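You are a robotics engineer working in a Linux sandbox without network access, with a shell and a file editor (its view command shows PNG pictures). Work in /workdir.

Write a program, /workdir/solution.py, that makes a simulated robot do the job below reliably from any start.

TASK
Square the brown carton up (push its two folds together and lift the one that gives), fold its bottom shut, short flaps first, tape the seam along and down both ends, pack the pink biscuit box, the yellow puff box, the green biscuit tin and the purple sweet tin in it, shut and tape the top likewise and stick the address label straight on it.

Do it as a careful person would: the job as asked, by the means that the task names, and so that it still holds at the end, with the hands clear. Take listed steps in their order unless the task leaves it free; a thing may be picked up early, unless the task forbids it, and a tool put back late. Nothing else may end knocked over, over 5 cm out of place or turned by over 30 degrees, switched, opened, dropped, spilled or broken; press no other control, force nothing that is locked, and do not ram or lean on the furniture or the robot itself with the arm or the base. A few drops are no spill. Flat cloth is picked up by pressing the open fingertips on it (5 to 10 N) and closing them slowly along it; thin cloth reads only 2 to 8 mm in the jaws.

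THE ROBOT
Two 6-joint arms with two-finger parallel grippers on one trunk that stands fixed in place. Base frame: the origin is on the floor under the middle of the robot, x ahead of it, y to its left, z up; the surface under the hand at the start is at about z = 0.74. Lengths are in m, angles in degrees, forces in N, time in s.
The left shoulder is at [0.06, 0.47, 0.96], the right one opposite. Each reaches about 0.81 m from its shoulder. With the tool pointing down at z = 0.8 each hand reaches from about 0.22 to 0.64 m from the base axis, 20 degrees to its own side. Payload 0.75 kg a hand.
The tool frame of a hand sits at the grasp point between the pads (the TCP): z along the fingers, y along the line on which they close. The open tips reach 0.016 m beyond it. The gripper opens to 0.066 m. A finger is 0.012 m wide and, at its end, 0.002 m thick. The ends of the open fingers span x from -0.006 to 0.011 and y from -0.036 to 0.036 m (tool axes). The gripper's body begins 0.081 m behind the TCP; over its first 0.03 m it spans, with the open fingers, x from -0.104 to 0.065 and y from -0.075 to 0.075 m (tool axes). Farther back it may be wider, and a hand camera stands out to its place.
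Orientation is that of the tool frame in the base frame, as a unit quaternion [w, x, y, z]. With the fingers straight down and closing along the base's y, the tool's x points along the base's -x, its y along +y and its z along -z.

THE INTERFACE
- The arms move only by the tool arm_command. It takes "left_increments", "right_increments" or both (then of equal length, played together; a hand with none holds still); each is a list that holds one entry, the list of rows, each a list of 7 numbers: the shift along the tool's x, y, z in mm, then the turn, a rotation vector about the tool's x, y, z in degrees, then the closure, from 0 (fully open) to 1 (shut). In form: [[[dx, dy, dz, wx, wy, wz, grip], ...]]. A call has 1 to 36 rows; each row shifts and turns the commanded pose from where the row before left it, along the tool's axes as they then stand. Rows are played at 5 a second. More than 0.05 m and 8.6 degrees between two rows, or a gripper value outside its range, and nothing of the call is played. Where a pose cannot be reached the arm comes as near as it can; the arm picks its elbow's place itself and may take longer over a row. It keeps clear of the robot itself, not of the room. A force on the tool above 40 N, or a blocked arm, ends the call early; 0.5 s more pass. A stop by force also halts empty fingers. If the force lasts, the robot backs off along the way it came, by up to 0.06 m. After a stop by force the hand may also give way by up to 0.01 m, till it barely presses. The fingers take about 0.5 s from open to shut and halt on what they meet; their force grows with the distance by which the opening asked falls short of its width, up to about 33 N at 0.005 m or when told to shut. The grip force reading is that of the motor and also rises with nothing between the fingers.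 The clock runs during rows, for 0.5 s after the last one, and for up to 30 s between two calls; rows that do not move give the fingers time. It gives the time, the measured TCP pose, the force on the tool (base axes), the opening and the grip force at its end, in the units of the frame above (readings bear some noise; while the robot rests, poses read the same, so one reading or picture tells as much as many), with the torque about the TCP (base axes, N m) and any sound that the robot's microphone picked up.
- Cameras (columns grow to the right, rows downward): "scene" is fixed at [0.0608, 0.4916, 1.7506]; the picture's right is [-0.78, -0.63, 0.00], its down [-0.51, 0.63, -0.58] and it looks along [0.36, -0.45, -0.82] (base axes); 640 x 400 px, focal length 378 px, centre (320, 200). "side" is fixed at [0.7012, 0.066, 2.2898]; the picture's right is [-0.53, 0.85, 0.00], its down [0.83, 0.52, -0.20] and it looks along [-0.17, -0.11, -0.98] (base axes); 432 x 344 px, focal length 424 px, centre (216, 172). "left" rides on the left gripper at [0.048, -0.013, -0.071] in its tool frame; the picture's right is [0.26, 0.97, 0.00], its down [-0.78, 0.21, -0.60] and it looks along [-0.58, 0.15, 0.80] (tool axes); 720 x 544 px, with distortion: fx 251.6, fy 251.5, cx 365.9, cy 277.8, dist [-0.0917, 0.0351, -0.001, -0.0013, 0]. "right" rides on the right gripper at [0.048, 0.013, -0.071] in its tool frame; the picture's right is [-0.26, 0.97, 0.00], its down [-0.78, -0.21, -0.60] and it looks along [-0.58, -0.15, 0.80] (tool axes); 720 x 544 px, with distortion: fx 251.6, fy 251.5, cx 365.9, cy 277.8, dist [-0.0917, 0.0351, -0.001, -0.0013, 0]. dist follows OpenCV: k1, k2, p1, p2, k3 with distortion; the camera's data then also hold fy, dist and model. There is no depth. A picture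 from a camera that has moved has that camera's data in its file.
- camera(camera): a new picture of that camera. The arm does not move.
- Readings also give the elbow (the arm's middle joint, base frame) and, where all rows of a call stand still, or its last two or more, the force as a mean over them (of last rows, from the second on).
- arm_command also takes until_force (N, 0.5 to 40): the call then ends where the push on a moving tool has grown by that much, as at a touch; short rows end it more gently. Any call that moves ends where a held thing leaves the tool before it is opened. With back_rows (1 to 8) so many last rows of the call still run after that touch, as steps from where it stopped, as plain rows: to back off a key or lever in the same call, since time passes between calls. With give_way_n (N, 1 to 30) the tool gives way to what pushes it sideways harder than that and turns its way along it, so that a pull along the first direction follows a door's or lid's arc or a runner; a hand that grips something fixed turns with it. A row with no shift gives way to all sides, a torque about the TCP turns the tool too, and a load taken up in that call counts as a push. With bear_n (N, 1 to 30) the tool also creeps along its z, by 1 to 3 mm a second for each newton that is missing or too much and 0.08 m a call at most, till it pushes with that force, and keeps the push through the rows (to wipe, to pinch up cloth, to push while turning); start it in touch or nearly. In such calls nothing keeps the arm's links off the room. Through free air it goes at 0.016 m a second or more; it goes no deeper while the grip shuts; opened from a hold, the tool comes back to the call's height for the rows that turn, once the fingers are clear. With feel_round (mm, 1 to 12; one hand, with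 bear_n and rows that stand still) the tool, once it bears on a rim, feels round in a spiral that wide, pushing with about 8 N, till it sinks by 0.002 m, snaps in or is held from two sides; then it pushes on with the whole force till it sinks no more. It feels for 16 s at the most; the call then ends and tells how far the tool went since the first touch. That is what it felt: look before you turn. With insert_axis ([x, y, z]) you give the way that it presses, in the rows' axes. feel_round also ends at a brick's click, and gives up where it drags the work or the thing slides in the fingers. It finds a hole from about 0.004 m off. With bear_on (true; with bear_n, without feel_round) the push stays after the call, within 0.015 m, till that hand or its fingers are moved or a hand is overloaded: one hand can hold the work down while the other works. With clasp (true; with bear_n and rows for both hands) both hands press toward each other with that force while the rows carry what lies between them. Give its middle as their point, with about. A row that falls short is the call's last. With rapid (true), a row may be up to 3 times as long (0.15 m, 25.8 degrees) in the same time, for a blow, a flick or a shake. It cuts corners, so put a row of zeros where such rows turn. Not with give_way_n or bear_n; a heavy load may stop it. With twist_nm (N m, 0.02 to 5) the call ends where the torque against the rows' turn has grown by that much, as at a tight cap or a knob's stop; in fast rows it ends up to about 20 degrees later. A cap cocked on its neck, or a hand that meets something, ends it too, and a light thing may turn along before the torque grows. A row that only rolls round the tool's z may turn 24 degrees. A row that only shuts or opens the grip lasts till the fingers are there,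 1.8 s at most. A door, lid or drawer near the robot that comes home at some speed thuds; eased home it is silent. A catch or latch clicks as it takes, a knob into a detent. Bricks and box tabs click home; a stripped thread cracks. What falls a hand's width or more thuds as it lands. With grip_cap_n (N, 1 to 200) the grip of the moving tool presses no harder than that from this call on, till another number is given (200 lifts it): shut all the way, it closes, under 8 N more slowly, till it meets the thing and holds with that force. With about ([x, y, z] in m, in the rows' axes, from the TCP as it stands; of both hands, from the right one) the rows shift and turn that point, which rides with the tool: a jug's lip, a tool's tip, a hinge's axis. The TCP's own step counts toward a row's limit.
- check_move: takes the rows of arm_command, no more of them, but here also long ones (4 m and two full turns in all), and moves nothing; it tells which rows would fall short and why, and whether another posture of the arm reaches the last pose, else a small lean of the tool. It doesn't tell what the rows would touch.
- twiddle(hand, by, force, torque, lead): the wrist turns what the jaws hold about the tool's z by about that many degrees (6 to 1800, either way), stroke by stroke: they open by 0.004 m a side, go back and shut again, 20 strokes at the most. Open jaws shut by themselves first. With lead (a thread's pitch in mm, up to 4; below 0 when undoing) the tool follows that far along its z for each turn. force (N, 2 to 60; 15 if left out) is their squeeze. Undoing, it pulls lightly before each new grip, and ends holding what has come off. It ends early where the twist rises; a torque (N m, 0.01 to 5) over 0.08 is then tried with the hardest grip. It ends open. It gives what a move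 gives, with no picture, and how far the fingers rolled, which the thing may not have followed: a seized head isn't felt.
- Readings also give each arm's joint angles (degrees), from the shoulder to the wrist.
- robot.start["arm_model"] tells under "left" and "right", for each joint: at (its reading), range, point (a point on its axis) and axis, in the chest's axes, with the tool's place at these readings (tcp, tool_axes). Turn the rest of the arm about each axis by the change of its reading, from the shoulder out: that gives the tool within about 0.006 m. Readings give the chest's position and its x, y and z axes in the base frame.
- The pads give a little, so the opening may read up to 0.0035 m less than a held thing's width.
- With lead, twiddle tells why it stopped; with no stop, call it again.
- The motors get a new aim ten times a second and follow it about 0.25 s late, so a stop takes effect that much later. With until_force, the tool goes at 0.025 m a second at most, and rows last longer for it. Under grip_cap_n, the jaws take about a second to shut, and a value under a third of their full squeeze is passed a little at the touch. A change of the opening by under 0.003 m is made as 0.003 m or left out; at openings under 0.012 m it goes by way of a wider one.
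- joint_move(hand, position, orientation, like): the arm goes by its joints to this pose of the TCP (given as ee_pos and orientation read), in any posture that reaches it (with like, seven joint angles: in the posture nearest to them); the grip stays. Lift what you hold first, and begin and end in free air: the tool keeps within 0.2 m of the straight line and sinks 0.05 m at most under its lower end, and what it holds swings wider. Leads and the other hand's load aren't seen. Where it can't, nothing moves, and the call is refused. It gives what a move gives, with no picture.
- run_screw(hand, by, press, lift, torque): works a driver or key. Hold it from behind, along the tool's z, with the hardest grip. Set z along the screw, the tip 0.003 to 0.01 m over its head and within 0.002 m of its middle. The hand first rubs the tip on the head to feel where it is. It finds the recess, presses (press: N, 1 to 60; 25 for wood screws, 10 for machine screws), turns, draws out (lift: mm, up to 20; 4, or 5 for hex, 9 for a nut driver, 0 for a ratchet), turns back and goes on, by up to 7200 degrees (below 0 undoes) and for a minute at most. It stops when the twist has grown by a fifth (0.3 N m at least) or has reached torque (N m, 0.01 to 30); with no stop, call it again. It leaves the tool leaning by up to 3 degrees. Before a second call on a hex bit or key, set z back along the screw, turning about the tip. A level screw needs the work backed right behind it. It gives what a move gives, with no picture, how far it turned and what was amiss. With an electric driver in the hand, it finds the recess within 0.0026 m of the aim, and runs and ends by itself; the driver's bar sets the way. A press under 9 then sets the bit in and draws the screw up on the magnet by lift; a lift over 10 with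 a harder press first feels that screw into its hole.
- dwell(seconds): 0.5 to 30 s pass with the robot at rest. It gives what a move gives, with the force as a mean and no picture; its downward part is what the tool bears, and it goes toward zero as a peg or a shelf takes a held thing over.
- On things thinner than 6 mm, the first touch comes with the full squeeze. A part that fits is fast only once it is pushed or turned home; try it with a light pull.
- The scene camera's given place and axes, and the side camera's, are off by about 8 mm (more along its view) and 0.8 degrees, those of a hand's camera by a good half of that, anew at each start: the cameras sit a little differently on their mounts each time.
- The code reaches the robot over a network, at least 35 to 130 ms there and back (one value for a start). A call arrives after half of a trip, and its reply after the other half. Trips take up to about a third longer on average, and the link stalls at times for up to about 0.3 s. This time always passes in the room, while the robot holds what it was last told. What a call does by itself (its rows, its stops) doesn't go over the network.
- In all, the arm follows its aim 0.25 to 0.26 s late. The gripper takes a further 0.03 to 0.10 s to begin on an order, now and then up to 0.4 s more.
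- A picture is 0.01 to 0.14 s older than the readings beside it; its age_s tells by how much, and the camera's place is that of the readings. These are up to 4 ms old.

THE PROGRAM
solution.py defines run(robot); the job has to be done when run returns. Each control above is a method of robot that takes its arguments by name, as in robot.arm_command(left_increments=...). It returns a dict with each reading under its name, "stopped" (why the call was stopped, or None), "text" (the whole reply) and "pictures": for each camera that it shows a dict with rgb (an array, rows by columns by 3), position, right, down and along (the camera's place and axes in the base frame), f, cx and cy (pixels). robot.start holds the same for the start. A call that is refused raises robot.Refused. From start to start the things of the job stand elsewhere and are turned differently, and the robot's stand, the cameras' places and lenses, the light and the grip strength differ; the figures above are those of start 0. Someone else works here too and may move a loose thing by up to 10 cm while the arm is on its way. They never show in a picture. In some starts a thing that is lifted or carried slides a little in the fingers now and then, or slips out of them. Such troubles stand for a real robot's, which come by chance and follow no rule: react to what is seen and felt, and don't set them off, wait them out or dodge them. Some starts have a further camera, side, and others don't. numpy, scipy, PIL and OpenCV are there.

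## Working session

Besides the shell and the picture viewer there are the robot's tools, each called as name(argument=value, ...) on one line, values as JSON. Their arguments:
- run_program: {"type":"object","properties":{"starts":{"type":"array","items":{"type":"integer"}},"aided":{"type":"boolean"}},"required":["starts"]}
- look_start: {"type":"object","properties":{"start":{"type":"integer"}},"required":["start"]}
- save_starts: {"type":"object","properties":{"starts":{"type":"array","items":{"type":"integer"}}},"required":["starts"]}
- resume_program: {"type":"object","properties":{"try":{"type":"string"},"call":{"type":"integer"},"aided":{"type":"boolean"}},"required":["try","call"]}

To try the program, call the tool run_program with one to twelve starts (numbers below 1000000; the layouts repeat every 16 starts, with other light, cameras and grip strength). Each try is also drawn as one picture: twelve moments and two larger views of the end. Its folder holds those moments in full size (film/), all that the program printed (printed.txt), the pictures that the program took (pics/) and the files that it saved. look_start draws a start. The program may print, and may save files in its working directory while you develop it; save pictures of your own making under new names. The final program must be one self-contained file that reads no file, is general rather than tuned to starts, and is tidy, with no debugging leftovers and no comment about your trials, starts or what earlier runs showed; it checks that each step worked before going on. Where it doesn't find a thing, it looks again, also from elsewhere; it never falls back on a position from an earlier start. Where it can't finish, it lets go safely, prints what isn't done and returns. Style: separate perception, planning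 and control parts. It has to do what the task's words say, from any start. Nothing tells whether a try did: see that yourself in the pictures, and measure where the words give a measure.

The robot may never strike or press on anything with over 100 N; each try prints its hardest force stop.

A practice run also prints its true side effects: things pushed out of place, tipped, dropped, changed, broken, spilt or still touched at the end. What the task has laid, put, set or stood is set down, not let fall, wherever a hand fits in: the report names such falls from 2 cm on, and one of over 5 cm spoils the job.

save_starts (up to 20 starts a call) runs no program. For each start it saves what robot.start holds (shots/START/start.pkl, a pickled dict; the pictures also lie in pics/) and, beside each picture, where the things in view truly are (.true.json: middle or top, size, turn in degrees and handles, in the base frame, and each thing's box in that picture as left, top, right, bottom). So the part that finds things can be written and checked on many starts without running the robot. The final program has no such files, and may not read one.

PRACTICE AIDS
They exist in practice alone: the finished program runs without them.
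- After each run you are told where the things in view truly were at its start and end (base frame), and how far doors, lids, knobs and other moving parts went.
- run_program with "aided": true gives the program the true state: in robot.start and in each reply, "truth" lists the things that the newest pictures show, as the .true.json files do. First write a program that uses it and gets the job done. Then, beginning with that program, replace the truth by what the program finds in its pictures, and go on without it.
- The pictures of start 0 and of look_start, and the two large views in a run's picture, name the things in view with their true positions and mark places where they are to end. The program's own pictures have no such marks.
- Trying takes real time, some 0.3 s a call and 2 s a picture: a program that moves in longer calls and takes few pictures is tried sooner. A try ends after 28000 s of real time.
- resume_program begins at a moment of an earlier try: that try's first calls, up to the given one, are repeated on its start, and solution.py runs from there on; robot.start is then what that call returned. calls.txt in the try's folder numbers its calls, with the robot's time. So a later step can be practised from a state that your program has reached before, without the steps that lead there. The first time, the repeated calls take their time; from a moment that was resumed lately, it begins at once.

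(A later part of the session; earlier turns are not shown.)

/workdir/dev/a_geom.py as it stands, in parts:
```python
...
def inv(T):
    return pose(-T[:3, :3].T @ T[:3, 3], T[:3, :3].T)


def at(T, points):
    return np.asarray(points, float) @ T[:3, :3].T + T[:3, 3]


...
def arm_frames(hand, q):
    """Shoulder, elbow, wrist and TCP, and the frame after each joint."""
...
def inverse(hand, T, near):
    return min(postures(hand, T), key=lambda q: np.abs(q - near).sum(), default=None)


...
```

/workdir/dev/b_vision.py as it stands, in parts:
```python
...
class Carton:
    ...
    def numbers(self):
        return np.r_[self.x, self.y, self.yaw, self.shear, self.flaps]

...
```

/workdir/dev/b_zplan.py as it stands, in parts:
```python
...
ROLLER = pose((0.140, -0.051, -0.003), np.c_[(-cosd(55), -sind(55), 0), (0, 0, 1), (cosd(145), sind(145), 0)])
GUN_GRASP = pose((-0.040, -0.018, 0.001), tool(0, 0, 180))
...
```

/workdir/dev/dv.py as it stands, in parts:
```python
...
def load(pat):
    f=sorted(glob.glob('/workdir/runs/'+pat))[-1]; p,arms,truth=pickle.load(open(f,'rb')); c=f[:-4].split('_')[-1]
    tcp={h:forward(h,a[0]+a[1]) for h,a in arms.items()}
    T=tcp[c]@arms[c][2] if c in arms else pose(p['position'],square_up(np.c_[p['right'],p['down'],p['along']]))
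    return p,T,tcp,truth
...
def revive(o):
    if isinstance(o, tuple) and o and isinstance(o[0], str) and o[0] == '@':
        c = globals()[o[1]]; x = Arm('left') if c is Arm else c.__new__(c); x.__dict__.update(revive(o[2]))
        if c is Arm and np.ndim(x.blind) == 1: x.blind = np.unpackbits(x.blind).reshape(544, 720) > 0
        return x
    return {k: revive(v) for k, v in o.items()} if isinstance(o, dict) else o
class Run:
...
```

```bash
cd /workdir/dev; ./sm
```

```text
106_start96/ == 16 tape the top | end 563 852.8  pops 1 drags 1 raises 1 snaps 3
 ! 514 760.5 heard: rip | stopped in row 4 (right hand): the force on the tool passed its limit at 40 N (the readings are from after the stop)
 TROUBLE 515 stopped in row 4 (right hand): the force on the tool passed its limit at 40 N (the readings are from after the stop)
 ! 521 767.7 stopped in row 3 (right hand): the arm was blocked
 ! 522 769.6 stopped in row 5 (right hand): the arm was blocked
 TROUBLE 523 the right hand finds no free way [('put_gun_back', 1560), ('approach', 1196), ('travel', 1187), ('find_route', 717)]
 TROUBLE 523 the right hand finds no free way [('tape_seam', 1515), ('see_carton', 1335), ('travel', 1187), ('find_route', 717)]
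 ! 529 780.6 stopped in row 3 (right hand): the arm was blocked
 ! 530 782.3 stopped in row 4 (right hand): the arm was blocked
 ! 532 784.9 stopped in row 5 (right hand): the force on the tool passed its limit at 40 N (the readings are from after the stop)
 TROUBLE 532 stopped in row 5 (right hand): the force on the tool passed its limit at 40 N (the readings are from after the stop)
 TROUBLE 549 the carton is not seen as it should be [('tape_seam', 1515), ('see_carton', 1340)]
106_start97/ == 18 take the hands away | end 601 922.8  pops 1 drags 1 raises 2 snaps 2
106_start98/ == 16 tape the top | end 556 850.4  pops 1 drags 0 raises 1 snaps 3
 ! 516 767.7 heard: rip | stopped in row 5 (right hand): the force on the tool passed its limit at 40 N (the readings are from after the stop)
 TROUBLE 517 stopped in row 5 (right hand): the force on the tool passed its limit at 40 N (the readings are from after the stop)
 ! 523 775.1 stopped in row 3 (right hand): the arm was blocked
 ! 524 776.8 stopped in row 5 (right hand): the arm was blocked
 TROUBLE 525 the right hand finds no free way [('put_gun_back', 1560), ('approach', 1196), ('travel', 1187), ('find_route', 717)]
 TROUBLE 525 the right hand finds no free way [('tape_seam', 1515), ('see_carton', 1335), ('travel', 1187), ('find_route', 717)]
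 ! 531 788.1 stopped in row 3 (right hand): the arm was blocked
 ! 532 789.9 stopped in row 5 (right hand): the arm was blocked
 ! 534 792.7 stopped in row 6 (right hand): the force on the tool passed its limit at 40 N (the readings are from after the stop)
 TROUBLE 534 stopped in row 6 (right hand): the force on the tool passed its limit at 40 N (the readings are from after the stop)
 TROUBLE 542 the left hand cannot work from [ 0.61 -0.126 0.946] [('tape_seam', 1516), ('approach', 1196), ('travel', 1185), ('posture_for', 679)]
106_start101/ == 2 square the carton up | end 216 286.6  pops 3 drags 3 raises 0 snaps 0
 TROUBLE 136 the folds are not between the fingers [('pop_open', 1410)]
 TROUBLE 172 the folds are not between the fingers [('pop_open', 1410)]
 TROUBLE 207 the folds are not between the fingers [('pop_open', 1410)]
106_start103/ == 16 tape the top | end 552 813.3  pops 1 drags 1 raises 1 snaps 3
 ! 513 740.6 heard: rip | stopped in row 4 (right hand): the force on the tool passed its limit at 40 N (the readings are from after the stop)
 TROUBLE 514 stopped in row 4 (right hand): the force on the tool passed its limit at 40 N (the readings are from after the stop)
 ! 520 747.6 stopped in row 3 (right hand): the arm was blocked
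 ! 521 749.3 stopped in row 4 (right hand): the arm was blocked
 TROUBLE 522 the right hand finds no free way [('put_gun_back', 1560), ('approach', 1196), ('travel', 1187), ('find_route', 717)]
 TROUBLE 522 the right hand finds no free way [('tape_seam', 1515), ('see_carton', 1335), ('travel', 1187), ('find_route', 717)]
 ! 528 760.2 stopped in row 3 (right hand): the force on the tool passed its limit at 40 N (the readings are from after the stop)
 ! 529 761.8 stopped in row 4 (right hand): the arm was blocked
 ! 531 765.1 heard: snap | stopped in row 9 (right hand): the arm was blocked
 TROUBLE 531 stopped in row 9 (right hand): the arm was blocked
 TROUBLE 538 the left hand cannot work from [ 0.542 -0.107 0.946] [('tape_seam', 1516), ('approach', 1196), ('travel', 1185), ('posture_for', 679)]
106_start104/ == 16 tape the top | end 556 831.6  pops 1 drags 1 raises 1 snaps 5
 ! 521 765.8 stopped in row 8 (right hand): the force on the tool passed its limit at 40 N (the readings are from after the stop)
 TROUBLE 522 stopped in row 8 (right hand): the force on the tool passed its limit at 40 N (the readings are from after the stop)
 ! 528 773.1 stopped in row 3 (right hand): the arm was blocked
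 ! 529 775.0 stopped in row 5 (right hand): the arm was blocked
 TROUBLE 530 the right hand finds no free way [('put_gun_back', 1560), ('approach', 1196), ('travel', 1187), ('find_route', 717)]
 TROUBLE 530 the right hand finds no free way [('tape_seam', 1515), ('see_carton', 1335), ('travel', 1187), ('find_route', 717)]
 ! 536 786.0 stopped in row 3 (right hand): the arm was blocked
 ! 538 789.1 heard: snap | stopped in row 8 (right hand): the arm was blocked
 TROUBLE 538 stopped in row 8 (right hand): the arm was blocked
 ! 541 796.4 stopped in row 8 (right hand): the arm was blocked (hand on something outside)
 TROUBLE 541 stopped in row 8 (right hand): the arm was blocked (hand on something outside)
106_start105/ == 16 tape the top | end 570 854.4  pops 1 drags 2 raises 1 snaps 3
 ! 532 781.1 heard: rip | stopped in row 4 (right hand): the force on the tool passed its limit at 40 N (the readings are from after the stop)
 TROUBLE 533 stopped in row 4 (right hand): the force on the tool passed its limit at 40 N (the readings are from after the stop)
 ! 539 788.4 stopped in row 3 (right hand): the arm was blocked
 ! 540 790.2 stopped in row 5 (right hand): the arm was blocked
 TROUBLE 541 the right hand finds no free way [('put_gun_back', 1560), ('approach', 1196), ('travel', 1187), ('find_route', 717)]
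 TROUBLE 541 the right hand finds no free way [('tape_seam', 1515), ('see_carton', 1335), ('travel', 1187), ('find_route', 717)]
 ! 547 801.3 stopped in row 3 (right hand): the arm was blocked
 ! 548 803.2 stopped in row 5 (right hand): the arm was blocked
 ! 550 806.8 heard: snap | stopped in row 8 (right hand): the arm was blocked
 TROUBLE 550 stopped in row 8 (right hand): the arm was blocked
 TROUBLE 556 the left hand cannot work from [ 0.529 -0.094 0.946] [('tape_seam', 1516), ('approach', 1196), ('travel', 1185), ('posture_for', 679)]
106_start106/ == 18 take the hands away | end 568 836.9  pops 1 drags 0 raises 1 snaps 2
106_start107/ == 16 tape the top | end 548 804.4  pops 1 drags 1 raises 1 snaps 3
 ! 514 746.8 heard: rip | stopped in row 4 (right hand): the force on the tool passed its limit at 40 N (the readings are from after the stop)
 TROUBLE 515 stopped in row 4 (right hand): the force on the tool passed its limit at 40 N (the readings are from after the stop)
 ! 521 753.7 stopped in row 3 (right hand): the arm was blocked
 ! 522 755.4 stopped in row 4 (right hand): the arm was blocked
 TROUBLE 523 the right hand finds no free way [('put_gun_back', 1560), ('approach', 1196), ('travel', 1187), ('find_route', 717)]
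 TROUBLE 523 the right hand finds no free way [('tape_seam', 1515), ('see_carton', 1335), ('travel', 1187), ('find_route', 717)]
 ! 529 766.1 stopped in row 3 (right hand): the arm was blocked
 ! 530 767.8 stopped in row 4 (right hand): the arm was blocked
 ! 532 771.2 heard: snap | stopped in row 8 (right hand): the arm was blocked
 TROUBLE 532 stopped in row 8 (right hand): the arm was blocked
 TROUBLE 538 the left hand cannot work from [ 0.524 -0.09 0.946] [('tape_seam', 1516), ('approach', 1196), ('travel', 1185), ('posture_for', 679)]
 TROUBLE 548 out of reach [('put_gun_back', 1562), ('move', 1171), ('play', 1105)]
106_start111/ == 16 tape the top | end 547 844.3  pops 1 drags 1 raises 1 snaps 5
 ! 511 775.2 heard: rip | stopped in row 4 (right hand): the force on the tool passed its limit at 40 N (the readings are from after the stop)
 TROUBLE 512 stopped in row 4 (right hand): the force on the tool passed its limit at 40 N (the readings are from after the stop)
 ! 518 782.8 stopped in row 3 (right hand): the arm was blocked
 ! 519 784.5 stopped in row 4 (right hand): the arm was blocked
 TROUBLE 520 the right hand finds no free way [('put_gun_back', 1560), ('approach', 1196), ('travel', 1187), ('find_route', 717)]
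 TROUBLE 520 the right hand finds no free way [('tape_seam', 1515), ('see_carton', 1335), ('travel', 1187), ('find_route', 717)]
 ! 526 796.1 stopped in row 3 (right hand): the arm was blocked
 ! 527 797.9 stopped in row 4 (right hand): the arm was blocked
 ! 529 801.6 heard: snap | stopped in row 11 (right hand): the arm was blocked
 TROUBLE 529 stopped in row 11 (right hand): the arm was blocked
 ! 532 808.5 stopped in row 6 (right hand): the arm was blocked (hand on something outside)
 TROUBLE 532 stopped in row 6 (right hand): the arm was blocked (hand on something outside)
```

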